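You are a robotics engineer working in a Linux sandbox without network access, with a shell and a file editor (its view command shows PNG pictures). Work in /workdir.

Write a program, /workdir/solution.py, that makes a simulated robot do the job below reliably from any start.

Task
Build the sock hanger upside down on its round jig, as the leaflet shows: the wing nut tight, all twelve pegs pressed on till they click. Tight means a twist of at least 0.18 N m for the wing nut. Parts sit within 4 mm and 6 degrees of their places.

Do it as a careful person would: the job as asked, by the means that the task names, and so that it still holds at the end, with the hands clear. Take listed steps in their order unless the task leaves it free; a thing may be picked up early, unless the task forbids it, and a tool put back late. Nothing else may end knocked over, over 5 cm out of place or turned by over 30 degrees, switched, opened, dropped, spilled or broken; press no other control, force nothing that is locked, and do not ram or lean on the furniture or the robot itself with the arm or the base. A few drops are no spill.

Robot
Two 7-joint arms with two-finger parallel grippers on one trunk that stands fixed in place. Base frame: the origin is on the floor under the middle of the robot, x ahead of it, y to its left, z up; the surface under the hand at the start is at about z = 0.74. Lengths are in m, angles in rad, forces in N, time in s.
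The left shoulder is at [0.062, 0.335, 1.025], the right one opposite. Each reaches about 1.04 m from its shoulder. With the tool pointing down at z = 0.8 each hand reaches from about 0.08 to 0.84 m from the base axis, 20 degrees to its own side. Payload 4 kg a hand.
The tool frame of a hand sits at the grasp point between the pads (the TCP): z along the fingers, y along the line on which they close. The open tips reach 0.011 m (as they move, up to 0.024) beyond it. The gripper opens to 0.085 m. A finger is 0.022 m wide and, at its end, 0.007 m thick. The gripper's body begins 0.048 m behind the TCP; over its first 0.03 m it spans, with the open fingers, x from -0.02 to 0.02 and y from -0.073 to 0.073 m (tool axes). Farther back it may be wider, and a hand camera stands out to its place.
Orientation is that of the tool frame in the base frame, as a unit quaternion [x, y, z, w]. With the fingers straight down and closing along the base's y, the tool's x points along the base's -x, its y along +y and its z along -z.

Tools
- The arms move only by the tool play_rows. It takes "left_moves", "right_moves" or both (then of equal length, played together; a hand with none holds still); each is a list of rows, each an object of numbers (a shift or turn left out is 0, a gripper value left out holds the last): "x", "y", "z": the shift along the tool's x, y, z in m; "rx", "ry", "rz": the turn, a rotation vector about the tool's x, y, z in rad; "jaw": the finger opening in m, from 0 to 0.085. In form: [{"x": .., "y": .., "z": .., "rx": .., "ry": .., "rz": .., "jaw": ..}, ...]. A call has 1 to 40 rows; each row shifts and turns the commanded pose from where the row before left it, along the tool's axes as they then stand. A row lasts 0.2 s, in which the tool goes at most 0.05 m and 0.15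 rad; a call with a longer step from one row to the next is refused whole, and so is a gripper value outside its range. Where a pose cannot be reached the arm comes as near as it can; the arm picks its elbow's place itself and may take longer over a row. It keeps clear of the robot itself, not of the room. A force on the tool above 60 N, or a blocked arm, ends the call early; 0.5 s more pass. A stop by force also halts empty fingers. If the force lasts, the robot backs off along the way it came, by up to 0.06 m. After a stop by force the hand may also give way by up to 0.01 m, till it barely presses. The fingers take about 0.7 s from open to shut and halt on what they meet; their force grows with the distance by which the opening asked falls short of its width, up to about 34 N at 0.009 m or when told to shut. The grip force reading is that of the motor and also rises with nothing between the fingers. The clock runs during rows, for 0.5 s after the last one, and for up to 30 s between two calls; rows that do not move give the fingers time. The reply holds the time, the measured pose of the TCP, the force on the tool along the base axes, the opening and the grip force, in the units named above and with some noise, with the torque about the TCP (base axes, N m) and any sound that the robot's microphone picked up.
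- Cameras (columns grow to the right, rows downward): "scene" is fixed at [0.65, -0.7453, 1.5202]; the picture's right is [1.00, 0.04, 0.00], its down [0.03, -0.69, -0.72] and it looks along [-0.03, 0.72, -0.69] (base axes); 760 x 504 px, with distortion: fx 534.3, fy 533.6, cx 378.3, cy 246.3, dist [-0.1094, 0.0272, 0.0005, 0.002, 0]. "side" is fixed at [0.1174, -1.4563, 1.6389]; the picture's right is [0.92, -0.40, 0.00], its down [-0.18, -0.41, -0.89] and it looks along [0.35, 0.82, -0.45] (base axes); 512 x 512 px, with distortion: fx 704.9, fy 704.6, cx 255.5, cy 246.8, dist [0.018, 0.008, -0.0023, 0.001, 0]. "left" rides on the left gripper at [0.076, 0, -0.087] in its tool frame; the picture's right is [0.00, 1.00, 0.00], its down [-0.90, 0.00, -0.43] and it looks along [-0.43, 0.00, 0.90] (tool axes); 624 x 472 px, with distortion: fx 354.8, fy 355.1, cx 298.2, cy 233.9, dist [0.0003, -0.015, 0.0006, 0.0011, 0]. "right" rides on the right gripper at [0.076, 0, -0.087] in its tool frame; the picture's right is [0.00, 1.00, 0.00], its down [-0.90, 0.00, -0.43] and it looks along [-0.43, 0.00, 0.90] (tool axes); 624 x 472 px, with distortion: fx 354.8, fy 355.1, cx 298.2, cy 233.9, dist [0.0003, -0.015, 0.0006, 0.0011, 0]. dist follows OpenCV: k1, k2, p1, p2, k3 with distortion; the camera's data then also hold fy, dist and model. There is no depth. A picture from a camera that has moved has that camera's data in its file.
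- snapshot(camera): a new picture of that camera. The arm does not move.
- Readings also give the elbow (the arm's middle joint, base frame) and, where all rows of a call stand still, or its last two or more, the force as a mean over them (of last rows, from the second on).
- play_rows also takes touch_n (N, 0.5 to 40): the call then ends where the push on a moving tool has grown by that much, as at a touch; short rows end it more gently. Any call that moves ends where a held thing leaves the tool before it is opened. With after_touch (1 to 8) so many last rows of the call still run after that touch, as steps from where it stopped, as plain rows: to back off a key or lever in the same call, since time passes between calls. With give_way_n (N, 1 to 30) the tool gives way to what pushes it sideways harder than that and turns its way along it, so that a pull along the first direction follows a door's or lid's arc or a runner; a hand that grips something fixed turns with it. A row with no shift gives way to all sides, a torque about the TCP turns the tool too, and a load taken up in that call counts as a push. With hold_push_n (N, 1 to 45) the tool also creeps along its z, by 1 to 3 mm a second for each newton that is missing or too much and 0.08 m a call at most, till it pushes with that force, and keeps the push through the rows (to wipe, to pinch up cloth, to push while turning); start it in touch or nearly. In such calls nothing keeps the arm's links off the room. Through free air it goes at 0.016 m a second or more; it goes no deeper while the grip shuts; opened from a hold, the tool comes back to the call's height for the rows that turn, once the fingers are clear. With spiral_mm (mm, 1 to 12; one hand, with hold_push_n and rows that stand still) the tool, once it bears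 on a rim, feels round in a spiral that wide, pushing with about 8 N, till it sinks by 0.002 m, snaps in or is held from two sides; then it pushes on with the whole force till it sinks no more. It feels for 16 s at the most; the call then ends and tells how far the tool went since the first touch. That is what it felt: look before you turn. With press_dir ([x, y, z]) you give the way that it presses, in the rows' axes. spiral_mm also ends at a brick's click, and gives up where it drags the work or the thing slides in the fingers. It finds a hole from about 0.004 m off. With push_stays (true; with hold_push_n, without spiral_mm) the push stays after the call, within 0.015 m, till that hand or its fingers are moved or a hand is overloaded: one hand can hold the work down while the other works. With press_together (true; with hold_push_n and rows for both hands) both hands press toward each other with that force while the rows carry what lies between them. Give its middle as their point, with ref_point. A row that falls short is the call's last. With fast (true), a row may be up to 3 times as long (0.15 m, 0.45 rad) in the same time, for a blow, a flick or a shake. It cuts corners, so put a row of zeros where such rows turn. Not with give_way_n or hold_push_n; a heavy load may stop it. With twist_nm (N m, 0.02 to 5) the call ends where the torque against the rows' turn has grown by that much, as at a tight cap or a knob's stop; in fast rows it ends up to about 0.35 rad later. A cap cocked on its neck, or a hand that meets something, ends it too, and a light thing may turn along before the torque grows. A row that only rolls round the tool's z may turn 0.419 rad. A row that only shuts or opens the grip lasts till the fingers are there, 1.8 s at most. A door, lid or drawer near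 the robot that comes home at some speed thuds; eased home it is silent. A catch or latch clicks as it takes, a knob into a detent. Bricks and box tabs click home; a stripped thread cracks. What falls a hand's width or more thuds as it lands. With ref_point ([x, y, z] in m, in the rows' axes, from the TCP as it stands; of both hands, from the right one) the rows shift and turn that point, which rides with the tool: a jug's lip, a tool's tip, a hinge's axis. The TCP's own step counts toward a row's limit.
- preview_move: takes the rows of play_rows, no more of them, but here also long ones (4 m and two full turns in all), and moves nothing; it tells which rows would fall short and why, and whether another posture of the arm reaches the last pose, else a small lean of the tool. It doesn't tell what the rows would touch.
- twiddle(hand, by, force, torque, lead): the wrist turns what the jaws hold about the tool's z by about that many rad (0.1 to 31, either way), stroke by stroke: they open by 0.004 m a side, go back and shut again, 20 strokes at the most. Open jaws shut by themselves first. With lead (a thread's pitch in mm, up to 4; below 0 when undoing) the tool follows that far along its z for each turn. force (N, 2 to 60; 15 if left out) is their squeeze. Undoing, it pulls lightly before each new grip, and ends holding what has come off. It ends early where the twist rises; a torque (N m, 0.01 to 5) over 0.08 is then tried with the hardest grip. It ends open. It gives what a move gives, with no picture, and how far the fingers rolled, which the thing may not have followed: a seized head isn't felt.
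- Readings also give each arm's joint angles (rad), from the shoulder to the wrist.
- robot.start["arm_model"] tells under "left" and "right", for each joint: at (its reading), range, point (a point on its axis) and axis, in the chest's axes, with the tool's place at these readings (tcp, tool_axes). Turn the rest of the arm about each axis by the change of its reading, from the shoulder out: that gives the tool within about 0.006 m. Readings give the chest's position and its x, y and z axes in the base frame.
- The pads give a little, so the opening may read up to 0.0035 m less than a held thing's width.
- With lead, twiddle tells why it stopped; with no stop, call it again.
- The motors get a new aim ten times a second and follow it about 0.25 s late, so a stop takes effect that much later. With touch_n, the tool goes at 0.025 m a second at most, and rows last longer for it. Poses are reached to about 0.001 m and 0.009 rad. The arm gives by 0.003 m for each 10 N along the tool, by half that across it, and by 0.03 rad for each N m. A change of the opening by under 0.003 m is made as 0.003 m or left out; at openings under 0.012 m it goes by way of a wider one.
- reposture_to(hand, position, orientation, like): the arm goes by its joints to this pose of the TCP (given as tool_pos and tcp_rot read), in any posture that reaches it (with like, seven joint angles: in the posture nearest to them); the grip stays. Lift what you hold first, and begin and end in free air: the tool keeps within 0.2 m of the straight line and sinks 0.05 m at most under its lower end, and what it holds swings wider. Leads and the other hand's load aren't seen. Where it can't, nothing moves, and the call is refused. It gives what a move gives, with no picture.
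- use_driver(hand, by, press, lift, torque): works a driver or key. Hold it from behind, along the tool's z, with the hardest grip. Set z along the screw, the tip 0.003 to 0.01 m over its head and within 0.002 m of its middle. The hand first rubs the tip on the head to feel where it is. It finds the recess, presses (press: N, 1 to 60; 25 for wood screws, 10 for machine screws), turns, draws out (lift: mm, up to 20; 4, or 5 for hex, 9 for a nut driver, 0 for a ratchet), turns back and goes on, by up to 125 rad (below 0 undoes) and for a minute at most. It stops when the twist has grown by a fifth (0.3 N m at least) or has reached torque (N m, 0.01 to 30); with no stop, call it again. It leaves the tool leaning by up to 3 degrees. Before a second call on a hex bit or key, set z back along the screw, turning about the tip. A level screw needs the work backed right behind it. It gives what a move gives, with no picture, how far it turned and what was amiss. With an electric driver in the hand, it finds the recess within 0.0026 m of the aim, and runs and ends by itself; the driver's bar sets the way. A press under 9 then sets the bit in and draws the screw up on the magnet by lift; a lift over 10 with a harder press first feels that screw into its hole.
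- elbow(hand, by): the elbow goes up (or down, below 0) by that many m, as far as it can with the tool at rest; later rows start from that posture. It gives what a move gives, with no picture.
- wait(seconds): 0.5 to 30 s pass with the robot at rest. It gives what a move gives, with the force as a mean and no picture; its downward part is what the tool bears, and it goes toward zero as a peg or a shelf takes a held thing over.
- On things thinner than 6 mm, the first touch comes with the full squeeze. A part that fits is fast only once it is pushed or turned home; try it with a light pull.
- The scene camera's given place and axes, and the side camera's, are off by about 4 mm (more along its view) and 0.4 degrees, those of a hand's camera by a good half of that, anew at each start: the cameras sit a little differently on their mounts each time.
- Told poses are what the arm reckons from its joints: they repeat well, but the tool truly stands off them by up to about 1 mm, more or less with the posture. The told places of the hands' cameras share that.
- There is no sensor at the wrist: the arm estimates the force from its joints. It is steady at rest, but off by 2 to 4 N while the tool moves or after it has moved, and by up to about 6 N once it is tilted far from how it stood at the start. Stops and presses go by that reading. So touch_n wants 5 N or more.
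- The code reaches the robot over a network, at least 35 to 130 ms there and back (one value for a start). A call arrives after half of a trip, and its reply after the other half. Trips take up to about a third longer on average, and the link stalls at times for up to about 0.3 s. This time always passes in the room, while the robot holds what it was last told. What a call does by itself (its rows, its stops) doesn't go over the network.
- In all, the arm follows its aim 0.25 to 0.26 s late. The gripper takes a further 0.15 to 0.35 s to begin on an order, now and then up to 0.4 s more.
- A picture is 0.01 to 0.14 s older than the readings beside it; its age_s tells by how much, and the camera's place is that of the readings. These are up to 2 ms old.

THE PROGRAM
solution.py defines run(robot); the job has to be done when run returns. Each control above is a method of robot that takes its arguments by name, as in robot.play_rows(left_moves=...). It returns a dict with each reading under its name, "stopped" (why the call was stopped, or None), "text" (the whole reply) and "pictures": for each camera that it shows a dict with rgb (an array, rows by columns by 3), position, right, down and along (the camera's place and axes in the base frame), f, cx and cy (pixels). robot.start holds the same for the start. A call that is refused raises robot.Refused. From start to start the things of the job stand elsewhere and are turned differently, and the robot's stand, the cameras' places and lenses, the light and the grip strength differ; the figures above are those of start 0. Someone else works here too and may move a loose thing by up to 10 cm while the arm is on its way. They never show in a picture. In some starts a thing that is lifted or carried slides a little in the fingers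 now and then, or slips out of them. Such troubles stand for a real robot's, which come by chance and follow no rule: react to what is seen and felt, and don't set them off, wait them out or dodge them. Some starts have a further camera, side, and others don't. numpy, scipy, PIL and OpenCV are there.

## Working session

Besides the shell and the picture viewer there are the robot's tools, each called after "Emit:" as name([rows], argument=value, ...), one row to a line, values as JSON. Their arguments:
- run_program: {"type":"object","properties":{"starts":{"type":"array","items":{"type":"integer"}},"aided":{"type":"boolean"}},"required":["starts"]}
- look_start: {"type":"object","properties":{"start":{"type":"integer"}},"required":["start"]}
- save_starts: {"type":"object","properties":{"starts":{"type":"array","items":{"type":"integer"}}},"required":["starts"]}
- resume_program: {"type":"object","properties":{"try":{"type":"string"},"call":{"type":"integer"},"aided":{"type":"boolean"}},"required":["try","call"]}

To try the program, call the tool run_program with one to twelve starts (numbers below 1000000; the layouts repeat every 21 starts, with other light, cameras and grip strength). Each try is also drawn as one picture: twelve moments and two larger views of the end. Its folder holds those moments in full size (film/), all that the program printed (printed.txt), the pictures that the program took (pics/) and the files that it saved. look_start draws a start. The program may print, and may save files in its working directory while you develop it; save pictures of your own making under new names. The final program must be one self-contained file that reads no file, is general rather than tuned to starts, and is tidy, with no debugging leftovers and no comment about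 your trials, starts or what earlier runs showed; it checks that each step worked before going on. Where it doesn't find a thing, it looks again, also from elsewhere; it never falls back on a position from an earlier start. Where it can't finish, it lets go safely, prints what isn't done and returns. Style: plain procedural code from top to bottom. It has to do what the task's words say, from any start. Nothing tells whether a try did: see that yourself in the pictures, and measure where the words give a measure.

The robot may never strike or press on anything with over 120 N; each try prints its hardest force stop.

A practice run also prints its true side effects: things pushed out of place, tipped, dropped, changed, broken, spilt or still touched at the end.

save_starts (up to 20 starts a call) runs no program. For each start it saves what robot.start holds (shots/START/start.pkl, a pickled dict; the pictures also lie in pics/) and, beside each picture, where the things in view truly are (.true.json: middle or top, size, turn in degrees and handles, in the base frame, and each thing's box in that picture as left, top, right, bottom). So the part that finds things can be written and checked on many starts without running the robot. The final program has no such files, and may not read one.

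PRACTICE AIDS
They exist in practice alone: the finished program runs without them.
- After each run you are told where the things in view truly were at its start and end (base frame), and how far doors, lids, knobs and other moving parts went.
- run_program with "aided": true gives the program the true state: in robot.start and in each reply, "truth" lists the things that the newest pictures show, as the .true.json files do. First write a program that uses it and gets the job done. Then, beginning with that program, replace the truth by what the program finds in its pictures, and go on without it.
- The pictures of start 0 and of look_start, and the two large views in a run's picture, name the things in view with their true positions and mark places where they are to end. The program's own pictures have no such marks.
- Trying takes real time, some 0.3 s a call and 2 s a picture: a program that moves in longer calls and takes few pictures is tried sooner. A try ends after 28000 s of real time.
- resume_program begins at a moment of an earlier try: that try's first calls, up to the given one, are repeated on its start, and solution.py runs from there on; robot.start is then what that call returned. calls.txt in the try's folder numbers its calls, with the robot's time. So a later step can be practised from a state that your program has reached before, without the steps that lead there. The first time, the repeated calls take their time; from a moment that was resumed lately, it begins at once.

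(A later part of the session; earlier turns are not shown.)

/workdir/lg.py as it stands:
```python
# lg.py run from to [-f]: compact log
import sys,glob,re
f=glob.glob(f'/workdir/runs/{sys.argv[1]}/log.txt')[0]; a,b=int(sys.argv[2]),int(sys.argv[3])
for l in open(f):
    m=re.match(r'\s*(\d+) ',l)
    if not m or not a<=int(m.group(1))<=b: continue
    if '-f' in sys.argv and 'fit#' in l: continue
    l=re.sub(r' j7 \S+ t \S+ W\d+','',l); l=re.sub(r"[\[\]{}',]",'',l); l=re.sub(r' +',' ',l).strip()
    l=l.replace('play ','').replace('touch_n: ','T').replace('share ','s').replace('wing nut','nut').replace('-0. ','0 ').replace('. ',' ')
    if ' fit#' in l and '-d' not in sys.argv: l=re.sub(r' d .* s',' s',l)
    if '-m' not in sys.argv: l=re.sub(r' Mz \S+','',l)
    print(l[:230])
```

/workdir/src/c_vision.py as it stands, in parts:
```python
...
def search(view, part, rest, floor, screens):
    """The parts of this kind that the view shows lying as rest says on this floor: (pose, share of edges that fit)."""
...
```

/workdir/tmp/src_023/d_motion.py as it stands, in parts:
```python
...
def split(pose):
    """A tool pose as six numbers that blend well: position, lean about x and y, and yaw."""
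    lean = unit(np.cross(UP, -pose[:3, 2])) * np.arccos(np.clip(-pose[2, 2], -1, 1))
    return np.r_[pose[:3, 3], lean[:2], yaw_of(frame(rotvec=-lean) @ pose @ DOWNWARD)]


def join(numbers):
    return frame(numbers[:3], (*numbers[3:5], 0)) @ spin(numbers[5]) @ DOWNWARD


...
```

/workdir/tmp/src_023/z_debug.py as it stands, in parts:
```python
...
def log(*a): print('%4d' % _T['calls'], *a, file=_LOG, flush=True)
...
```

Emit:
run_program(starts=[0,1,7,8,9,10,11,12])

```text
start 0: the program ran to its end; ended at 574 s after 290 calls; force stops 0; side effects: none; picture: runs/024_start0/film.png
truly, at the start (base frame, m): hanger arm middle [0.512, 0.276, 0.75], turned 88.0 degrees; hanger arm middle [0.567, 0.162, 0.75], turned 110.0 degrees; hanger arm middle [0.628, 0.293, 0.75], turned 83.0 degrees; hanger arm middle [0.686, 0.256, 0.75], turned 86.0 degrees; hanger arm middle [0.845, 0.206, 0.75], turned 98.0 degrees; hanger arm middle [0.788, 0.226, 0.75], turned 87.0 degrees; hub cover middle [0.765, -0.194, 0.744], turned -100.0 degrees; hanger peg middle [0.555, -0.218, 0.784], turned -90.0 degrees; hanger peg middle [0.555, -0.266, 0.784], turned -90.0 degrees; hanger peg middle [0.555, -0.314, 0.784], turned -90.0 degrees; hanger peg middle [0.555, -0.362, 0.784], turned -90.0 degrees; hanger peg middle [0.61, -0.218, 0.784], turned -90.0 degrees; hanger peg middle [0.61, -0.266, 0.784], turned -90.0 degrees; hanger peg middle [0.61, -0.314, 0.784], turned -90.0 degrees; hanger peg middle [0.61, -0.362, 0.784], turned -90.0 degrees; hanger peg middle [0.665, -0.218, 0.784], turned -90.0 degrees
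truly, at the end (base frame, m): hanger arm middle [0.756, 0.039, 0.832], turned 29.0 degrees; hanger arm middle [0.614, -0.041, 0.832], turned -151.0 degrees; hanger arm middle [0.756, -0.043, 0.832], turned -30.0 degrees; hanger arm middle [0.685, 0.081, 0.832], turned 90.0 degrees; hanger arm middle [0.615, 0.041, 0.832], turned 149.0 degrees; hanger arm middle [0.683, -0.083, 0.832], turned -91.0 degrees; hub cover middle [0.685, -0.001, 0.838], turned -17.0 degrees; hanger peg middle [0.555, -0.218, 0.784], turned -90.0 degrees; hanger peg middle [0.555, -0.266, 0.784], turned -90.0 degrees; hanger peg middle [0.555, -0.314, 0.784], turned -90.0 degrees; hanger peg middle [0.555, -0.362, 0.784], turned -90.0 degrees; hanger peg middle [0.61, -0.218, 0.784], turned -90.0 degrees; hanger peg middle [0.61, -0.266, 0.784], turned -90.0 degrees; hanger peg middle [0.61, -0.314, 0.784], turned -90.0 degrees; hanger peg middle [0.61, -0.362, 0.784], turned -90.0 degrees; hanger peg middle [0.665, -0.218, 0.784], turned -90.0 degrees
DROP wing nut 192; loss 193; loss 213; Stopped, because no further wing nut was found where it can be picked up. Not fitted: 1 x wing nut, 12 x peg.

start 1: the program ran to its end; ended at 4939 s after 1768 calls; force stops 0; side effects: none; picture: runs/024_start1/film.png
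truly, at the start (base frame, m): hanger arm middle [0.53, 0.277, 0.75], turned 83.0 degrees; hanger arm middle [0.592, 0.237, 0.75], turned 93.0 degrees; hanger arm middle [0.631, 0.308, 0.75], turned 84.0 degrees; hanger arm middle [0.688, 0.231, 0.75], turned 87.0 degrees; hanger arm middle [0.723, 0.25, 0.75], turned 89.0 degrees; hanger arm middle [0.778, 0.25, 0.75], turned 89.0 degrees; hub cover middle [0.759, -0.192, 0.744], turned -67.0 degrees; hanger peg middle [0.555, -0.218, 0.784], turned -90.0 degrees; hanger peg middle [0.555, -0.266, 0.784], turned -90.0 degrees; hanger peg middle [0.555, -0.314, 0.784], turned -90.0 degrees; hanger peg middle [0.555, -0.362, 0.784], turned -90.0 degrees; hanger peg middle [0.61, -0.218, 0.784], turned -90.0 degrees; hanger peg middle [0.61, -0.266, 0.784], turned -90.0 degrees; hanger peg middle [0.61, -0.314, 0.784], turned -90.0 degrees; hanger peg middle [0.61, -0.362, 0.784], turned -90.0 degrees; hanger peg middle [0.665, -0.218, 0.784], turned -90.0 degrees
truly, at the end (base frame, m): hanger arm middle [0.758, 0.038, 0.833], turned 28.0 degrees; hanger arm middle [0.616, 0.045, 0.833], turned 147.0 degrees; hanger arm middle [0.754, -0.044, 0.833], turned -33.0 degrees; hanger arm middle [0.689, 0.082, 0.833], turned 87.0 degrees; hanger arm middle [0.613, -0.037, 0.833], turned -152.0 degrees; hanger arm middle [0.68, -0.081, 0.833], turned -93.0 degrees; hub cover middle [0.685, 0.001, 0.838], turned 13.0 degrees; hanger peg middle [0.732, -0.316, 0.746], turned 2.0 degrees; hanger peg middle [0.555, -0.266, 0.784], turned -90.0 degrees; hanger peg middle [0.555, -0.314, 0.784], turned -90.0 degrees; hanger peg middle [0.555, -0.362, 0.784], turned -90.0 degrees; hanger peg middle [0.69, 0.084, 0.868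], turned -92.0 degrees; hanger peg middle [0.61, -0.266, 0.784], turned -90.0 degrees; hanger peg middle [0.61, -0.314, 0.784], turned -90.0 degrees; hanger peg middle [0.61, -0.362, 0.784], turned -90.0 degrees; hanger peg middle [0.761, 0.04, 0.868], turned 27.0 degrees
loss 166; loss 186; loss 213; DROP wing nut 229; loss 230; loss 250; loss 268; loss 288; loss 550; loss 582; loss 598; loss 612; DROP peg 842; loss 843; loss 875; loss 895; loss 915; loss 935; loss 955; loss 971; loss 991; loss 1009; loss 1027; loss 1045; loss 1063; loss 1081; loss 1099; loss 1144; loss 1166; loss 1184; loss 1202; loss 1244; loss 1286; loss 1328; loss 1370; loss 1392; loss 1410; loss 1428; loss 1450; loss 1492; loss 1514; loss 1531; loss 1549; loss 1567; loss 1585; loss 1603; loss 1621; loss 1639; loss 1657; loss 1675; loss 1693; loss 1711; loss 1729; loss 1747; loss 1765; Stopped, because no further peg was found where it can be picked up. Not fitted: 10 x peg.

start 7: the program ran to its end; ended at 9141 s after 2671 calls; force stops 0; side effects: sd peg2 on the floor; picture: runs/024_start7/film.png
truly, at the start (base frame, m): hanger arm middle [0.518, 0.2, 0.75], turned 96.0 degrees; hanger arm middle [0.587, 0.227, 0.75], turned 90.0 degrees; hanger arm middle [0.633, 0.304, 0.75], turned 98.0 degrees; hanger arm middle [0.69, 0.199, 0.75], turned 87.0 degrees; hanger arm middle [0.732, 0.205, 0.75], turned 93.0 degrees; hanger arm middle [0.843, 0.28, 0.75], turned 96.0 degrees; hub cover middle [0.75, -0.22, 0.744], turned -110.0 degrees; hanger peg middle [0.555, -0.218, 0.784], turned -90.0 degrees; hanger peg middle [0.555, -0.266, 0.784], turned -90.0 degrees; hanger peg middle [0.555, -0.314, 0.784], turned -90.0 degrees; hanger peg middle [0.555, -0.362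, 0.784], turned -90.0 degrees; hanger peg middle [0.61, -0.218, 0.784], turned -90.0 degrees; hanger peg middle [0.61, -0.266, 0.784], turned -90.0 degrees; hanger peg middle [0.61, -0.314, 0.784], turned -90.0 degrees; hanger peg middle [0.61, -0.362, 0.784], turned -90.0 degrees; hanger peg middle [0.665, -0.218, 0.784], turned -90.0 degrees
truly, at the end (base frame, m): hanger arm middle [0.756, 0.041, 0.833], turned 31.0 degrees; hanger arm middle [0.614, 0.04, 0.833], turned 150.0 degrees; hanger arm middle [0.757, -0.041, 0.833], turned -29.0 degrees; hanger arm middle [0.684, 0.08, 0.833], turned 91.0 degrees; hanger arm middle [0.614, -0.043, 0.833], turned -150.0 degrees; hanger arm middle [0.686, -0.083, 0.833], turned -90.0 degrees; hub cover middle [0.685, -0.002, 0.838], turned -23.0 degrees; hanger peg middle [0.648, -0.45, 0.746], turned 101.0 degrees; hanger peg middle [-0.189, -0.283, 0.009], turned 92.0 degrees; hanger peg middle [0.555, -0.314, 0.784], turned -90.0 degrees; hanger peg middle [0.555, -0.362, 0.784], turned -90.0 degrees; hanger peg middle [0.746, -0.348, 0.774], turned -151.0 degrees; hanger peg middle [0.61, -0.266, 0.784], turned -156.0 degrees; hanger peg middle [0.61, -0.314, 0.784], turned -90.0 degrees; hanger peg middle [0.61, -0.362, 0.784], turned -90.0 degrees; hanger peg middle [0.757, 0.042, 0.868], turned 32.0 degrees
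DROP peg 431; loss 432; loss 448; loss 466; loss 486; loss 506; loss 526; loss 546; loss 566; loss 586; loss 607; loss 655; DROP peg 729; loss 730; loss 790; loss 838; loss 886; loss 934; loss 982; loss 1030; loss 1078; loss 1128; loss 1178; loss 1228; loss 1278; loss 1328; loss 1378; loss 1423; loss 1465; loss 1507; loss 1549; loss 1591; loss 1633; loss 1675; loss 1717; loss 1759; loss 1801; loss 1843; loss 1885; loss 1927; loss 1969; loss 2018; loss 2068; loss 2118; loss 2168; loss 2218; loss 2268; loss 2318; loss 2368; loss 2418; loss 2468; loss 2518; loss 2568; loss 2618; loss 2668; Stopped, because no further peg was found where it can be picked up. Not fitted: 11 x peg.

start 8: the program ran to its end; ended at 1543 s after 734 calls; force stops 0; side effects: none; picture: runs/024_start8/film.png
truly, at the start (base frame, m): hanger arm middle [0.535, 0.233, 0.75], turned 93.0 degrees; hanger arm middle [0.581, 0.279, 0.75], turned 89.0 degrees; hanger arm middle [0.638, 0.25, 0.75], turned 90.0 degrees; hanger arm middle [0.684, 0.248, 0.75], turned 99.0 degrees; hanger arm middle [0.856, 0.159, 0.75], turned 109.0 degrees; hanger arm middle [0.758, 0.259, 0.75], turned 89.0 degrees; hub cover middle [0.819, -0.248, 0.744], turned -72.0 degrees; hanger peg middle [0.555, -0.218, 0.784], turned -90.0 degrees; hanger peg middle [0.555, -0.266, 0.784], turned -90.0 degrees; hanger peg middle [0.555, -0.314, 0.784], turned -90.0 degrees; hanger peg middle [0.555, -0.362, 0.784], turned -90.0 degrees; hanger peg middle [0.61, -0.218, 0.784], turned -90.0 degrees; hanger peg middle [0.61, -0.266, 0.784], turned -90.0 degrees; hanger peg middle [0.61, -0.314, 0.784], turned -90.0 degrees; hanger peg middle [0.61, -0.362, 0.784], turned -90.0 degrees; hanger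 peg middle [0.665, -0.218, 0.784], turned -90.0 degrees
truly, at the end (base frame, m): hanger arm middle [0.756, 0.043, 0.832], turned 30.0 degrees; hanger arm middle [0.755, -0.04, 0.833], turned -31.0 degrees; hanger arm middle [0.613, -0.036, 0.833], turned -152.0 degrees; hanger arm middle [0.686, 0.085, 0.833], turned 88.0 degrees; hanger arm middle [0.682, -0.079, 0.833], turned -92.0 degrees; hanger arm middle [0.615, 0.046, 0.833], turned 148.0 degrees; hub cover middle [0.684, 0.003, 0.838], turned -11.0 degrees; hanger peg middle [0.686, 0.086, 0.868], turned -91.0 degrees; hanger peg middle [0.613, 0.047, 0.868], turned 148.0 degrees; hanger peg middle [0.802, -0.067, 0.868], turned 148.0 degrees; hanger peg middle [0.569, 0.075, 0.868], turned -31.0 degrees; hanger peg middle [0.757, -0.041, 0.868], turned 148.0 degrees; hanger peg middle [0.652, -0.187, 0.753], turned 55.0 degrees; hanger peg middle [0.804, 0.07, 0.868], turned -150.0 degrees; hanger peg middle [0.681, -0.133, 0.868], turned 87.0 degrees; hanger peg middle [0.758, 0.044, 0.868], turned 30.0 degrees
loss 131; DROP wing nut 192; loss 193; DROP peg 441; loss 442; loss 486; loss 506; loss 653; loss 667; Stopped, because no further peg was found where it can be picked up. Not fitted: 1 x peg.

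start 9: the program ran to its end; ended at 3988 s after 1277 calls; force stops 0; side effects: none; picture: runs/024_start9/film.png
truly, at the start (base frame, m): hanger arm middle [0.524, 0.225, 0.75], turned 82.0 degrees; hanger arm middle [0.581, 0.253, 0.75], turned 100.0 degrees; hanger arm middle [0.631, 0.256, 0.75], turned 84.0 degrees; hanger arm middle [0.685, 0.302, 0.75], turned 95.0 degrees; hanger arm middle [0.833, 0.213, 0.75], turned 88.0 degrees; hanger arm middle [0.914, 0.219, 0.75], turned 109.0 degrees; hub cover middle [0.746, -0.212, 0.744], turned -94.0 degrees; hanger peg middle [0.555, -0.218, 0.784], turned -90.0 degrees; hanger peg middle [0.555, -0.266, 0.784], turned -90.0 degrees; hanger peg middle [0.555, -0.314, 0.784], turned -90.0 degrees; hanger peg middle [0.555, -0.362, 0.784], turned -90.0 degrees; hanger peg middle [0.61, -0.218, 0.784], turned -90.0 degrees; hanger peg middle [0.61, -0.266, 0.784], turned -90.0 degrees; hanger peg middle [0.61, -0.314, 0.784], turned -90.0 degrees; hanger peg middle [0.61, -0.362, 0.784], turned -90.0 degrees; hanger peg middle [0.665, -0.218, 0.784], turned -90.0 degrees
truly, at the end (base frame, m): hanger arm middle [0.753, -0.046, 0.833], turned -33.0 degrees; hanger arm middle [0.612, -0.037, 0.833], turned -153.0 degrees; hanger arm middle [0.69, 0.081, 0.833], turned 87.0 degrees; hanger arm middle [0.759, 0.036, 0.833], turned 26.0 degrees; hanger arm middle [0.617, 0.046, 0.833], turned 146.0 degrees; hub cover middle [0.686, 0.0, 0.838], turned -8.0 degrees; hanger peg middle [0.555, -0.218, 0.784], turned -90.0 degrees; hanger peg middle [0.555, -0.266, 0.784], turned -90.0 degrees; hanger peg middle [0.555, -0.314, 0.784], turned -90.0 degrees; hanger peg middle [0.555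, -0.362, 0.784], turned -90.0 degrees; hanger peg middle [0.61, -0.218, 0.784], turned -72.0 degrees; hanger peg middle [0.61, -0.266, 0.784], turned -90.0 degrees; hanger peg middle [0.61, -0.314, 0.784], turned -90.0 degrees; hanger peg middle [0.61, -0.362, 0.784], turned -90.0 degrees; hanger peg middle [0.785, -0.319, 0.746], turned -89.0 degrees; hanger peg middle [0.665, -0.266, 0.784], turned -90.0 degrees
DROP peg 360; loss 361; loss 388; DROP peg 542; loss 543; loss 587; loss 629; loss 671; loss 713; loss 755; loss 773; loss 815; loss 857; loss 899; loss 941; loss 983; loss 1025; loss 1067; loss 1109; Stopped, because no further peg was found where it can be picked up. Not fitted: 12 x peg.

start 10: the program ran to its end; ended at 6377 s after 1964 calls; force stops 0; side effects: none; picture: runs/024_start10/film.png
truly, at the start (base frame, m): hanger arm middle [0.512, 0.281, 0.75], turned 97.0 degrees; hanger arm middle [0.584, 0.262, 0.75], turned 81.0 degrees; hanger arm middle [0.637, 0.308, 0.75], turned 94.0 degrees; hanger arm middle [0.685, 0.314, 0.75], turned 87.0 degrees; hanger arm middle [0.811, 0.203, 0.75], turned 88.0 degrees; hanger arm middle [0.752, 0.328, 0.75], turned 92.0 degrees; hub cover middle [0.846, -0.107, 0.744], turned -73.0 degrees; hanger peg middle [0.555, -0.218, 0.784], turned -90.0 degrees; hanger peg middle [0.555, -0.266, 0.784], turned -90.0 degrees; hanger peg middle [0.555, -0.314, 0.784], turned -90.0 degrees; hanger peg middle [0.555, -0.362, 0.784], turned -90.0 degrees; hanger peg middle [0.61, -0.218, 0.784], turned -90.0 degrees; hanger peg middle [0.61, -0.266, 0.784], turned -90.0 degrees; hanger peg middle [0.61, -0.314, 0.784], turned -90.0 degrees; hanger peg middle [0.61, -0.362, 0.784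], turned -90.0 degrees; hanger peg middle [0.665, -0.218, 0.784], turned -90.0 degrees
truly, at the end (base frame, m): hanger arm middle [0.687, -0.08, 0.833], turned -90.0 degrees; hanger arm middle [0.757, -0.038, 0.833], turned -29.0 degrees; hanger arm middle [0.615, -0.04, 0.833], turned -149.0 degrees; hanger arm middle [0.756, 0.045, 0.833], turned 32.0 degrees; hanger arm middle [0.614, 0.041, 0.833], turned 151.0 degrees; hanger arm middle [0.683, 0.084, 0.833], turned 92.0 degrees; hub cover middle [0.686, 0.002, 0.838], turned -111.0 degrees; hanger peg middle [0.76, 0.048, 0.869], turned 32.0 degrees; hanger peg middle [0.555, -0.266, 0.784], turned -90.0 degrees; hanger peg middle [0.555, -0.314, 0.784], turned -90.0 degrees; hanger peg middle [0.555, -0.362, 0.784], turned -90.0 degrees; hanger peg middle [0.745, -0.345, 0.774], turned -136.0 degrees; hanger peg middle [0.61, -0.266, 0.784], turned -90.0 degrees; hanger peg middle [0.61, -0.314, 0.784], turned -90.0 degrees; hanger peg middle [0.61, -0.362, 0.784], turned -90.0 degrees; hanger peg middle [0.739, -0.049, 0.828], turned 64.0 degrees
DROP arm 48; loss 49; loss 180; DROP peg 491; loss 492; DROP peg 514; loss 515; loss 543; DROP peg 618; loss 619; loss 647; loss 669; loss 697; loss 721; loss 755; loss 783; loss 811; loss 839; loss 867; loss 895; loss 923; loss 951; loss 979; loss 1024; loss 1066; loss 1108; loss 1150; loss 1192; loss 1234; loss 1276; loss 1318; loss 1360; loss 1402; loss 1444; loss 1486; loss 1528; loss 1570; loss 1597; loss 1625; loss 1653; loss 1681; loss 1709; loss 1737; loss 1765; loss 1793; loss 1821; loss 1849; loss 1877; loss 1905; loss 1933; loss 1961; Stopped, because no further peg was found where it can be picked up. Not fitted: 11 x peg.

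start 11: the program ran to its end; ended at 1773 s after 648 calls; force stops 0; side effects: none; picture: runs/024_start11/film.png
truly, at the start (base frame, m): hanger arm middle [0.524, 0.25, 0.75], turned 83.0 degrees; hanger arm middle [0.579, 0.256, 0.75], turned 96.0 degrees; hanger arm middle [0.636, 0.216, 0.75], turned 85.0 degrees; hanger arm middle [0.684, 0.273, 0.75], turned 92.0 degrees; hanger arm middle [0.726, 0.254, 0.75], turned 82.0 degrees; hanger arm middle [0.836, 0.307, 0.75], turned 55.0 degrees; hub cover middle [0.783, -0.205, 0.744], turned -119.0 degrees; hanger peg middle [0.555, -0.218, 0.784], turned -90.0 degrees; hanger peg middle [0.555, -0.266, 0.784], turned -90.0 degrees; hanger peg middle [0.555, -0.314, 0.784], turned -90.0 degrees; hanger peg middle [0.555, -0.362, 0.784], turned -90.0 degrees; hanger peg middle [0.61, -0.218, 0.784], turned -90.0 degrees; hanger peg middle [0.61, -0.266, 0.784], turned -90.0 degrees; hanger peg middle [0.61, -0.314, 0.784], turned -90.0 degrees; hanger peg middle [0.61, -0.362, 0.784], turned -90.0 degrees; hanger peg middle [0.665, -0.218, 0.784], turned -90.0 degrees
truly, at the end (base frame, m): hanger arm middle [0.756, -0.042, 0.832], turned -29.0 degrees; hanger arm middle [0.615, 0.039, 0.832], turned 150.0 degrees; hanger arm middle [0.732, 0.315, 0.747], turned -151.0 degrees; hanger arm middle [0.614, -0.042, 0.832], turned -150.0 degrees; hanger arm middle [0.686, 0.08, 0.832], turned 90.0 degrees; hanger arm middle [0.843, 0.314, 0.75], turned 56.0 degrees; hub cover middle [0.783, -0.205, 0.744], turned -119.0 degrees; hanger peg middle [0.555, -0.218, 0.784], turned -90.0 degrees; hanger peg middle [0.555, -0.266, 0.784], turned -90.0 degrees; hanger peg middle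 [0.555, -0.314, 0.784], turned -90.0 degrees; hanger peg middle [0.555, -0.362, 0.784], turned -90.0 degrees; hanger peg middle [0.61, -0.218, 0.784], turned -90.0 degrees; hanger peg middle [0.61, -0.266, 0.784], turned -90.0 degrees; hanger peg middle [0.61, -0.314, 0.784], turned -90.0 degrees; hanger peg middle [0.61, -0.362, 0.784], turned -90.0 degrees; hanger peg middle [0.665, -0.218, 0.784], turned -90.0 degrees
DROP arm 28; loss 29; loss 63; loss 123; loss 137; loss 153; loss 173; loss 193; loss 213; loss 233; loss 249; loss 263; loss 277; loss 291; loss 305; loss 319; loss 333; loss 381; loss 395; loss 409; loss 423; Stopped, because a arm does not go into its place. Not fitted: 2 x arm, 1 x cover, 1 x wing nut, 12 x peg.

start 12: the program ran to its end; ended at 842 s after 355 calls; force stops 0; side effects: none; picture: runs/024_start12/film.png
truly, at the start (base frame, m): hanger arm middle [0.522, 0.28, 0.75], turned 91.0 degrees; hanger arm middle [0.57, 0.233, 0.75], turned 79.0 degrees; hanger arm middle [0.627, 0.244, 0.75], turned 88.0 degrees; hanger arm middle [0.674, 0.235, 0.75], turned 79.0 degrees; hanger arm middle [0.831, 0.179, 0.75], turned 74.0 degrees; hanger arm middle [0.75, 0.278, 0.75], turned 64.0 degrees; hub cover middle [0.873, -0.161, 0.744], turned -80.0 degrees; hanger peg middle [0.555, -0.218, 0.784], turned -90.0 degrees; hanger peg middle [0.555, -0.266, 0.784], turned -90.0 degrees; hanger peg middle [0.555, -0.314, 0.784], turned -90.0 degrees; hanger peg middle [0.555, -0.362, 0.784], turned -90.0 degrees; hanger peg middle [0.61, -0.218, 0.784], turned -90.0 degrees; hanger peg middle [0.61, -0.266, 0.784], turned -90.0 degrees; hanger peg middle [0.61, -0.314, 0.784], turned -90.0 degrees; hanger peg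 middle [0.61, -0.362, 0.784], turned -90.0 degrees; hanger peg middle [0.665, -0.218, 0.784], turned -90.0 degrees
truly, at the end (base frame, m): hanger arm middle [0.685, -0.082, 0.832], turned -90.0 degrees; hanger arm middle [0.755, -0.041, 0.832], turned -30.0 degrees; hanger arm middle [0.613, -0.041, 0.832], turned -150.0 degrees; hanger arm middle [0.685, 0.082, 0.832], turned 90.0 degrees; hanger arm middle [0.613, 0.04, 0.832], turned 150.0 degrees; hanger arm middle [0.755, 0.041, 0.832], turned 30.0 degrees; hub cover middle [0.685, 0.0, 0.838], turned -84.0 degrees; hanger peg middle [0.555, -0.218, 0.784], turned -90.0 degrees; hanger peg middle [0.555, -0.266, 0.784], turned -90.0 degrees; hanger peg middle [0.555, -0.314, 0.784], turned -90.0 degrees; hanger peg middle [0.555, -0.362, 0.784], turned -90.0 degrees; hanger peg middle [0.61, -0.218, 0.784], turned -90.0 degrees; hanger peg middle [0.61, -0.266, 0.784], turned -90.0 degrees; hanger peg middle [0.61, -0.314, 0.784], turned -90.0 degrees; hanger peg middle [0.61, -0.362, 0.784], turned -90.0 degrees; hanger peg middle [0.665, -0.218, 0.784], turned -90.0 degrees
DROP arm 124; loss 125; DROP wing nut 201; loss 202; Stopped, because no further wing nut was found where it can be picked up. Not fitted: 1 x wing nut, 12 x peg.
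```

```bash
cd /workdir; python sm.py 024 | cut -c1-620; python lg.py 024_start0 191 290 | grep -v '^[0-9]* [rl] ' | cut -c1-170 | head -50
```

```text
024_start0 W594 ok7 snaps0/0 skew  | put@97:arm put@124:arm put@180:nut DROP@192:wing LOSS@193(line_up wing nut) unlined@195 hunt@207 LOSS@213(pick_up wing nut ) hunt@227
024_start1 W6257 ok9 snaps2/2 skew 2.3 1.1 3.1 1.8 3. 1.6 > 0.6 1. 0.5 0.6 1.5 0.3 | put@113:arm put@165:nut heard@166:thud LOSS@166(put_down wing nut) hunt@180 LOSS@186(pick_up wing nut ) hunt@200 put@207:nut LOSS@213(pick_up wing nut ) heard@229:thud DROP@229:wing LOSS@230(line_up wing nut) unlined@232 hunt@244 LOSS@250(pick_up wing nut ) hunt@262 LOSS@268(pick_up wing nut ) hunt@282 LOSS@288(pick_up wing nut ) hunt@302 put@309:nut put@321:nut put@332:nut put@343:nut put@354:nut put@365:nut put@376:nut put@387:nut put@398:nut put@409:nut put@420:nut hunt@437 put@485:nut put@496:nut put@507:nut put@518:nut put@5
024_start10 W7895 ok8 snaps1/1 skew -1.2 -1.2 -2. -1.7 -1.3 -1.7 > -1.1 -0.9 -1.3 -0.2 -1. -0.3 | hunt@24 heard@48:thud DROP@48:arm LOSS@49(line_up arm) unlined@51 put@116:arm put@143:arm drag@174 LOSS@180(drag cover) put@213:nut DROP@491:peg LOSS@492(line_up peg) unlined@494 hunt@506 DROP@514:peg LOSS@515(line_up peg) unlined@517 hunt@529 LOSS@543(pick_up peg ) hunt@555 put@574:peg put@585:peg DROP@618:peg LOSS@619(line_up peg) unlined@621 hunt@633 put@640:peg LOSS@647(pick_up peg ) hunt@659 LOSS@669(pick_up peg ) hunt@683 LOSS@697(pick_up peg ) hunt@711 LOSS@721(pick_up peg ) hunt@733 LOSS@755(pick_up peg ) hun
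024_start11 W2396 ok4 snaps0/0 skew  | DROP@28:arm LOSS@29(line_up arm) unlined@31 hunt@43 LOSS@63(pick_up arm ) LOSS@123(pick_up arm ) LOSS@137(pick_up arm ) LOSS@153(pick_up arm ) hunt@167 LOSS@173(pick_up arm ) hunt@187 LOSS@193(pick_up arm ) hunt@207 LOSS@213(pick_up arm ) hunt@227 LOSS@233(pick_up arm ) hunt@247 LOSS@249(pick_up arm ) hunt@261 LOSS@263(pick_up arm ) hunt@275 LOSS@277(pick_up arm ) hunt@289 LOSS@291(pick_up arm ) hunt@303 LOSS@305(pick_up arm ) hunt@317 LOSS@319(pick_up arm ) hunt@331 LOSS@333(pick_up arm ) hunt@346 LOSS@381(pick_up arm ) hunt@393 LOSS@395(pick_up arm ) hunt@407 LOSS@409(pick
024_start12 W965 ok7 snaps0/0 skew  | put@112:arm heard@124:thud DROP@124:arm LOSS@125(line_up arm) unlined@127 put@189:nut heard@201:thud DROP@201:wing LOSS@202(line_up wing nut) unlined@204 hunt@216
024_start7 W10893 ok8 snaps1/1 skew -2.2 -3. -1.4 -2.2 -1.9 -1.8 > -0.7 -1.1 -1.3 -0.6 -1.1 -1.2 | put@111:arm heard@431:thud DROP@431:peg LOSS@432(line_up peg) unlined@434 hunt@446 LOSS@448(pick_up peg ) hunt@460 LOSS@466(pick_up peg ) hunt@480 LOSS@486(pick_up peg ) hunt@500 LOSS@506(pick_up peg ) hunt@520 LOSS@526(pick_up peg ) hunt@540 LOSS@546(pick_up peg ) hunt@560 LOSS@566(pick_up peg ) hunt@580 LOSS@586(pick_up peg ) hunt@600 heard@607:thud LOSS@607(pick_up peg ) heard@608:thud hunt@621 drag@649 LOSS@655(drag peg) hunt@667 put@704:peg put@717:peg DROP@729:peg LOSS@730(line_up peg) unlined@732 hunt@744 put
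024_start8 W1949 ok18 snaps11/11 skew -0.9 -1.8 -0.9 -1. 0.2 -2.1 > -1.3 -1.4 -1.1 -1. 0. -1.2 | unlined@81 back@81 put@81:arm put@130:arm heard@131:thud LOSS@131(put_down arm) DROP@192:wing LOSS@193(line_up wing nut) unlined@195 hunt@207 heard@441:thud DROP@441:peg LOSS@442(line_up peg) unlined@444 hunt@456 LOSS@486(pick_up peg ) hunt@500 LOSS@506(pick_up peg ) hunt@520 LOSS@653(pick_up peg ) hunt@665 LOSS@667(pick_up peg ) hunt@679
024_start9 W5193 ok7 snaps0/0 skew 3.3 2.4 3. 2.9 2.6 4.3 > 1. 1. 0.7 0.4 0.3 0.4 | put@99:arm put@138:arm heard@360:thud DROP@360:peg LOSS@361(line_up peg) unlined@363 hunt@375 put@382:peg LOSS@388(pick_up peg ) hunt@400 put@407:peg put@419:peg put@430:peg put@441:peg put@452:peg put@463:peg put@474:peg put@485:peg put@496:peg put@507:peg put@518:peg put@529:peg heard@542:thud DROP@542:peg LOSS@543(line_up peg) unlined@545 hunt@557 LOSS@587(pick_up peg ) hunt@599 LOSS@629(pick_up peg ) hunt@641 LOSS@671(pick_up peg ) hunt@683 LOSS@713(pick_up peg ) hunt@725 LOSS@755(pick_up peg ) hunt@767 LOSS@773(pick_up peg ) 
191 > line_up right nut
192 DROP nut 696.5 -49 896.5 -94.5 0.3 0.
193 > note_loss
193 > let_go right
195 lined False
195 > fetch right
195 > survey right
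199 scan v57 nut False missing 1 W354
203 scan v59 nut False missing 1 W359
207 scan v61 nut True missing 0 W377
207 loose (w/78 701 -73 822 -43 0.74)
207 > pick_up right nut
209 fit#56 v63 nut 705.8 -66.5 829.9 -42.3 23.9 77.3 s0.81
213 > note_loss
213 > let_go right
215 > survey right
219 scan v64 nut False missing 1 W400
223 scan v66 nut False missing 1 W404
227 scan v68 nut True missing 0 W422
227 loose (w 702 -57 823 75 0.87)
227 > survey right
231 scan v70 nut False missing 1 W431
235 scan v72 nut False missing 1 W436
239 scan v74 nut True missing 0 W454
239 loose (w 702 -57 823 75 0.89)
239 > change_hands
240 > fetch left
240 > survey left
244 scan v76 nut False missing 1 W465
248 scan v78 nut False missing 1 W470
252 scan v80 nut True missing 0 W488
252 loose (w 702 -59 823 76 0.87)
252 > survey left
256 scan v82 nut False missing 1 W497
260 scan v84 nut False missing 1 W503
264 scan v86 nut True missing 0 W518
264 loose (w 702 -59 823 76 0.88)
264 > change_hands
265 > fetch right
265 > survey right
269 scan v88 nut False missing 1 W528
273 scan v90 nut False missing 1 W532
277 scan v92 nut True missing 0 W553
277 loose (w 702 -57 823 75 0.91)
277 > survey right
281 scan v94 nut False missing 1 W562
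285 scan v96 nut False missing 1 W567
289 scan v98 nut True missing 0 W588
289 loose (w 702 -58 823 75 0.87)
```

```bash
cd /workdir && python lg.py 024_start0 207 215 | cut -c1-150; echo; python lg.py 024_start1 160 322 | grep -v 'scan\|survey' | awk '!/^[0-9]+ [rl] / || /T14|w [0-9]\.|w [0-9][0-9]\.[0-9]$/' | grep -v 'w 8[45]' | cut -c1-130 | head -120
```

```text
207 scan v61 nut True missing 0 W377
207 loose (w/78 701 -73 822 -43 0.74)
207 > pick_up right nut
208 r 23 690.4 -85.1 908.4 77 15 0.2 F -0.3 0.9 0.5 w 43.6
209 fit#56 v63 nut 705.8 -66.5 829.9 -42.3 23.9 77.3 s0.81
210 r 3 691.8 -80.6 894.3 77.5 15.1 0.3 F -0.8 -0.4 0.4 w 43.6
211 r 3 693.4 -73.6 864.2 77.6 14.9 -0.2 F -1.6 -1.9 0.1 w 43.6 T14
212 r 3 694.3 -72.5 860.6 77.6 14.9 -0.2 F -0.3 -1.9 2.3 w 43.6
213 r 1 696.1 -71.6 867.9 77.8 15.2 -0.6 F -0.4 -2.1 5.7 w 11.5
213 > note_loss
213 > let_go right
214 r 1 696.3 -71.3 867.6 77.8 15.3 -0.6 F -0.2 -1.5 -0.4 w 43.9
215 r 3 693 -80.2 889.3 77.7 15.1 -0.1 F -1.0 1.1 1.0 w 43.9
215 > survey right

160 fit#75 v52 nut 884.6 -334.2 740.8 122.3 0 0.1 s0.84
161 r 3 856.9 -308.5 790.5 137.5 -44.6 0.3 F -0.6 3.0 -0.8 w 31.2
162 r 3 872.8 -323.8 768.3 137 -44.9 -0.3 F 1.4 2.5 -1.4 w 31.2 T14
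163 r 3 875.6 -325.2 765.4 138 -45.1 0.3 F 1.4 2.6 -1.8 w 31.2
164 r 1 875.5 -325.3 765.3 137.8 -45.1 0.3 F 1.3 2.7 -1.7 w 17.2
165 r 9 875.4 -326.1 892.5 137 -45 -0.4 F -0.1 1.8 -3.3 w 17.2
165 > put_down right nut
166 r 26 748.3 -397 895.2 -141.1 -41.4 -2 F 0.6 4.0 3.2 w 0.0 stopped in row 20 (right hand): the held thing left the tool; the co
166 > note_loss
166 > let_go right
167 r 1 748.3 -397.3 895 -141.2 -41.4 -2.1 F 0.4 3.9 3.6 w 30.7
168 r 3 733 -410.6 918 -141.1 -41.4 -2 F -0.6 4.3 1.9 w 30.7
180 loose (w/87 820 -541 741 -96 0.86)
180 > pick_up right nut
181 r 28 798.7 -513.7 822.8 -36.3 14.7 0.2 F -0.3 0.9 0.3 w 24.7
182 fit#76 v59 nut 825.8 -541 748.9 -96.6 17 86.9 s0.71
183 r 3 801 -514.6 809.6 -36.7 14.8 -0.2 F 0.5 1.9 0.4 w 24.7
184 r 3 806.3 -520.7 779 -36.7 15.3 -0.1 F 0.2 2.1 1.5 w 24.7 T14
185 r 3 807.6 -520.7 775.1 -36.4 14.9 0.1 F 0.5 2.7 0.3 w 24.7
186 r 1 807.7 -520.7 775.1 -36.4 14.9 0.1 F 0.4 2.6 0.6 w 0.0
186 > note_loss
186 > let_go right
187 r 1 807.7 -520.7 775.1 -36.4 14.9 0.1 F 0.4 2.6 0.6 w 24.7
188 r 3 801.9 -516.4 804.4 -36.5 14.9 0.2 F -0.5 2.2 0.6 w 24.7
200 loose (w/108 817 -554 740 -109 0.74)
200 > pick_up right nut
201 r 13 756.7 -533.9 789.8 162.8 -54.8 0 F -0.5 5.9 0.4 w 59.3
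202 fit#77 v66 nut 823.1 -555.6 752.4 -108.1 -4.8 108.3 s0.75
203 r 3 767.6 -538.7 781.2 163.8 -54.8 0 F 0.2 4.8 -0.1 w 59.3
204 r 3 792.4 -546.6 763.6 163.3 -54.9 0 F -1.0 4.1 -1.4 w 59.3 T14
205 r 3 794.9 -547.5 761.7 163.3 -54.9 0 F -0.2 4.0 -0.1 w 59.3
206 r 1 795.2 -547 761.7 163.4 -55.4 -0.1 F 0.6 4.4 -0.2 w 42.1
207 r 10 795.7 -547.3 890.8 163.5 -54.9 -0.2 F 0.5 3.6 -1.4 w 42.1
207 > put_down right nut
208 r 26 720.5 -433.6 785.1 72.5 41.1 0.2 F 1.7 3.8 2.3 w 42.1
209 r 3 721.3 -434 770 72.8 41.1 -0.3 F -2.1 3.1 3.3 w 42.1 T14
209 > let_go right
210 r 1 721.3 -433.9 770 72.8 41.1 -0.3 F -2.1 3.1 3.2 w 58.8
211 r 3 715.5 -452.1 792.1 72.8 41.1 -0.3 F 0.2 3.0 3.5 w 58.8
211 > pick_up right nut
212 r 26 728.8 -407.6 816.8 167.9 1 12 F 0.1 1.1 0.7 w 35.9
213 fit#78 v67 nut 723.3 -425.1 742.5 164.5 -1 12 s0.21
213 > note_loss
221 loose (w 725 -427 741 167 0.93)
221 > pick_up right nut
222 r 12 724 -426.1 816.1 167.7 0.4 -0.1 F 0.8 1.4 1.3 w 35.9
223 fit#79 v72 nut 725.7 -428 740.9 166.7 0 0 s0.81
224 r 3 725.5 -427.6 802.2 166.7 -0.2 0 F -0.4 1.2 1.3 w 35.9
225 r 3 725.6 -428.6 770.4 166.7 0.2 -0.1 F 0.2 0.5 1.2 w 35.9 T14
226 r 3 726 -427.3 766.9 166.7 -0.2 0 F 0.2 0.6 1.6 w 35.9
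227 r 1 726.1 -427.4 766.9 166.7 -0.2 0 F 0.2 0.5 1.6 w 17.9
228 r 9 725.6 -428.5 891.9 166.7 0.2 -0.1 F 0.9 1.9 1.6 w 17.9
228 > line_up right nut
229 DROP nut 713.4 -302.2 893.8 -154.7 0.2 0.2
230 r 1 713.5 -301.8 894.3 -154.7 0.1 0.1 F 0.7 0.2 0.7 w 0.0
230 > note_loss
230 > let_go right
231 r 1 713.5 -301.8 894.3 -154.7 0.1 0.1 F 0.7 0.2 0.8 w 35.9
232 r 3 713.8 -302.2 924.6 -154.7 0 0 F 0.8 0.9 0.5 w 35.9
232 lined False
232 > fetch right
248 loose (w/27 894 -290 736 94 0.59)
248 > pick_up right nut
249 r 23 868.2 -306.8 805.1 -130.8 -45 -0.1 F -0.2 4.3 1.9 w 26.8
250 fit#80 v81 nut 888.7 -293.5 739.3 91.3 3.3 27.2 s0.27
250 > note_loss
262 loose (w/90 892 -291 741 92 0.77)
262 > pick_up right nut
263 r 19 872.5 -290 810.7 -147.7 -30 0.2 F -1.1 2.5 1.4 w 25.2
264 fit#81 v88 nut 883.8 -290.3 749.8 91.8 12.6 90.6 s0.69
265 r 3 879.7 -285.8 798.5 -147.9 -29.8 -0.2 F 0.8 3.2 1.3 w 25.2
266 r 3 893 -277.8 770.9 -148.5 -29.8 -0.1 F -0.6 3.5 1.5 w 25.2 T14
267 r 3 894.2 -276.7 767.9 -148.2 -30.1 0.4 F -1.0 4.3 2.4 w 25.2
268 r 1 895.1 -277.5 772.2 -148.3 -30.4 0.4 F -0.8 3.2 6.3 w 0.0
268 > note_loss
268 > let_go right
269 r 1 894.9 -277.5 772.3 -148.3 -30.4 0.4 F 0.2 4.6 1.9 w 24.7
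270 r 3 881.7 -284.2 793.7 -148.2 -30.2 0.4 F 0.1 4.0 1.8 w 24.7
282 loose (w/90 890 -290 742 97 0.79)
282 > pick_up right nut
283 r 20 870.7 -290.9 811.3 -143.3 -30.1 0.2 F -0.9 4.6 1.7 w 25.2
284 fit#82 v95 nut 882.1 -289.8 750.4 96.4 12 90.1 s0.63
285 r 3 877.2 -285.4 798.9 -143.4 -29.8 -0.1 F 1.0 4.8 2.3 w 25.2
286 r 3 890.5 -276.1 772 -143.9 -29.8 -0.3 F 0.3 2.9 2.4 w 25.2 T14
287 r 3 892.4 -275 768.4 -143.6 -30.1 0.2 F 0.4 3.9 1.3 w 25.2
288 r 1 893.6 -275.6 771.8 -143.6 -30.3 0.3 F 0.6 2.3 4.6 w 0.0
288 > note_loss
288 > let_go right
289 r 1 891.8 -275.2 768.6 -143.6 -30.2 0.3 F 0.0 3.3 1.5 w 24.7
290 r 3 880.4 -284.8 794.8 -143.6 -30.1 0.2 F 0.2 5.4 1.2 w 24.7
302 loose (w/87 888 -294 741 103 0.86)
302 > pick_up right nut
303 r 10 871.3 -290.7 810.8 147.8 -29.8 0.1 F 0.1 2.2 -0.1 w 26.5
304 fit#83 v102 nut 879.3 -294.7 749 100.4 -17 86.9 s0.63
305 r 3 878.4 -294 798 145.5 -30.1 0 F -0.5 1.7 0.1 w 26.5
306 r 3 890.9 -303.1 771.7 145.5 -30.1 0 F -0.9 0.9 0.4 w 26.5 T14
307 r 3 893.5 -304.8 767.8 145.5 -30.1 0 F -0.9 2.0 -0.4 w 26.5
308 r 1 893.5 -304.9 767.9 145.5 -30.1 0 F -0.9 1.8 -0.3 w 12.0
309 r 9 893.4 -304.5 893.6 145.5 -29.7 0.1 F -1.0 1.8 -1.0 w 12.0
309 > put_down right nut
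310 r 31 668 -457 782 -74.4 -29.9 -0.1 F 0.4 0.9 2.0 w 12.0
311 r 3 668 -457.8 768 -74.2 -30.2 0.2 F -1.0 1.9 5.7 w 12.0 T14
311 > let_go right
312 r 1 667.9 -457.5 766 -73.8 -30.3 0.2 F 0.8 1.9 4.0 w 25.5
313 r 3 672 -472.3 792.7 -73.7 -30.3 0.2 F -1.8 2.8 1.8 w 25.5
313 > pick_up right nut
314 r 40 650.2 -479.8 893.3 22.1 0.4 2.2 F 0.1 1.8 1.0 w 25.5
315 r 7 648.4 -480 823.2 0.8 0.3 -0.2 F 0.3 1.1 2.0 w 25.5
316 fit#84 v103 nut 670.7 -475.9 748.9 -120.3 -17 86.9 s0.76
317 r 3 645.6 -481.4 808.7 -0.2 -0.2 0 F 0.4 1.8 0.5 w 25.5
318 r 3 646.3 -481 778 -0.2 -0.2 0 F 0.8 1.0 2.3 w 25.5 T14
319 r 3 645.3 -480.8 774.2 -0.7 0.3 -0.2 F -0.1 1.2 2.3 w 25.5
320 r 1 645.3 -480.8 774.2 -0.7 0.3 -0.2 F -0.1 1.2 2.3 w 11.7
321 r 9 645.6 -482.1 899.5 -0.2 0 0.3 F -0.3 2.1 0.5 w 11.7
321 > put_down right nut
322 r 11 754.8 -336.8 788.2 31.2 -0.3 -0.2 F -0.2 3.2 0.1 w 11.7
```

```bash
cd /workdir && python -c "import mujoco" 2>&1 | tail -1; cat > ev.py <<'E'
# ev.py RUN from to : recovery events, very compact
import sys,re
a,b=int(sys.argv[2]),int(sys.argv[3]); prev=set(); out=[]
for l in open(f'/workdir/runs/{sys.argv[1]}/log.txt'):
    m=re.match(r'\s*(\d+) (.*)',l)
    if not m or not a<=int(m.group(1))<=b: continue
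    c,t=m.group(1),m.group(2).strip()
    N=lambda s:[float(x) for x in re.findall(r'-?\d+\.?\d*',s)]
    if t.startswith('loose'):
        it=re.findall(r"\(('.*?)\)",t); odd=[re.sub("[',]",'',i) for i in it if not (i.startswith("'p',") and 748<=N(i)[2]<=753 and abs(abs(N(i)[3])-90)<8)]
        out.append(f'\n{c} loose {len(it)}: '+' | '.join(odd))
    elif t.startswith('>') and re.search('pick_up|put_down|drag|give_back|change|note_loss|push|press_on',t): out.append(('\n'+c+' ' if 'note' not in t else '')+t.split()[1].replace('note_loss','LOSS'))
    elif 'DROP' in t: out.append('\n'+c+' '+re.sub(r'\s+',' ',t))
    elif t.startswith('fit#') and 'held' not in t:
        n=N(t.split('[')[1]); out.append('%s %s (%.0f %.0f %.0f|%.0f %.0f %.0f) s%s;'%(t.split()[0][3:],t.split()[1],*n[:6],t.split()[-1]))
    elif t.startswith('play'):
        n=N(t.split('[')[1]); w=re.search(r' w (\S+)',t).group(1); rows=int(t.split()[2])
        if 'stopped' in t: out.append('STOP(%.0f %.0f %.0f)%s'%(*n[:3],'left' if 'left the tool' in t else ''))
        if rows==1: out.append('jaw%s(%.0f %.0f %.0f|%.0f %.0f %.0f)'%(w,*n[:6]))
        if 'thud' in t: out.append('thud')
print(' '.join(out))
E
python ev.py 024_start7 428 730 | cut -c1-230
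```

```text
jaw12.0(610 -223 820|-89 -26 0) 
430 press_on thud 
431 DROP peg [ 637.8 -189. 979.1 -113.1 -18. -3.3] jaw0.0(638 -188 979|-113 -18 -3) LOSS jaw28.1(638 -188 979|-113 -18 -3) 
446 loose 11: p 556 -266 751 98 0.83 | p 601 -209 741 -180 0.41 
446 pick_up #146 v99 (601 -207 741|171 -0 -0) s0.24; LOSS 
460 loose 11: p 556 -266 751 -82 0.9 | p/90 592 -231 751 -10 0.66 
460 pick_up #147 v106 (597 -199 758|-10 -0 91) s0.53; jaw26.4(603 -207 778|65 -0 -0) LOSS jaw34.1(603 -207 778|65 -0 -0) 
480 loose 11: p 556 -266 751 98 0.81 | p/90 594 -232 751 -12 0.74 
480 pick_up #148 v113 (600 -200 758|-12 -0 91) s0.66; jaw26.4(603 -208 777|63 -0 0) LOSS jaw33.6(602 -206 777|63 -0 0) 
500 loose 11: p 555 -266 751 -82 0.83 | p/90 594 -233 751 -11 0.72 
500 pick_up #149 v120 (600 -200 758|-11 -0 91) s0.44; jaw26.4(603 -207 776|64 -0 -0) LOSS jaw33.6(602 -206 777|63 -0 -0) 
520 loose 11: p 556 -266 751 -82 0.79 | p/90 594 -232 751 -11 0.67 
520 pick_up #150 v127 (600 -200 758|-11 -0 91) s0.65; jaw25.7(603 -207 777|64 -0 -0) LOSS jaw34.1(602 -206 777|64 -0 0) 
540 loose 11: p 556 -266 751 -81 0.92 | p/91 594 -233 751 -10 0.59 
540 pick_up #151 v134 (600 -201 758|-10 -0 91) s0.55; jaw25.9(603 -208 777|65 -0 -0) LOSS jaw33.6(601 -207 777|65 -0 0) 
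560 loose 11: p 556 -266 751 -81 0.94 | p/90 594 -233 751 -10 0.68 
560 pick_up #152 v141 (599 -201 758|-10 -0 91) s0.64; jaw25.9(603 -208 777|65 0 -0) LOSS jaw33.6(602 -208 777|65 -0 0) 
580 loose 11: p 556 -266 751 -82 0.85 | p/90 594 -233 751 -10 0.64 
580 pick_up #153 v148 (600 -201 758|-10 -0 91) s0.60; jaw25.9(602 -208 777|65 -0 -0) LOSS jaw33.6(601 -207 777|65 -0 -0) 
600 loose 11: p 555 -266 751 -81 0.93 | p/90 594 -233 751 -10 0.59 
600 pick_up #154 v155 (600 -200 758|-10 -0 91) s0.44; jaw18.0(606 -209 777|65 1 -1) thud LOSS jaw33.6(599 -204 936|65 -0 1) thud 
649 loose 10: p 612 -265 751 -156 0.96 | p/95 690 -170 741 85 0.77 
649 drag #155 v176 (686 -201 753|85 -85 -180) s0.51; STOP(691 -168 787) LOSS 
695 loose 10: p 612 -266 751 -156 0.95 | p/91 702 -173 741 171 0.56 
695 pick_up #156 v197 (696 -206 747|171 -0 91) s0.50; 
697 pick_up #157 v198 (696 -207 748|171 -0 91) s0.41; jaw15.1(704 -155 767|-84 -30 0) 
704 put_down jaw28.3(649 -481 766|45 -30 -0) 
709 pick_up #158 v199 (692 -445 748|-50 -0 91) s0.58; jaw16.1(642 -487 763|-141 -55 -1) 
717 put_down jaw28.8(737 -331 804|-60 36 -0) 
721 pick_up #159 v200 (555 -217 751|-90 0 0) s0.91; jaw12.0(555 -223 819|-90 -25 -0) 
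728 press_on 
729 DROP peg [726.1 -66.5 977.7 168.1 -19.7 3.1] jaw0.0(726 -67 978|168 -20 3) LOSS
```

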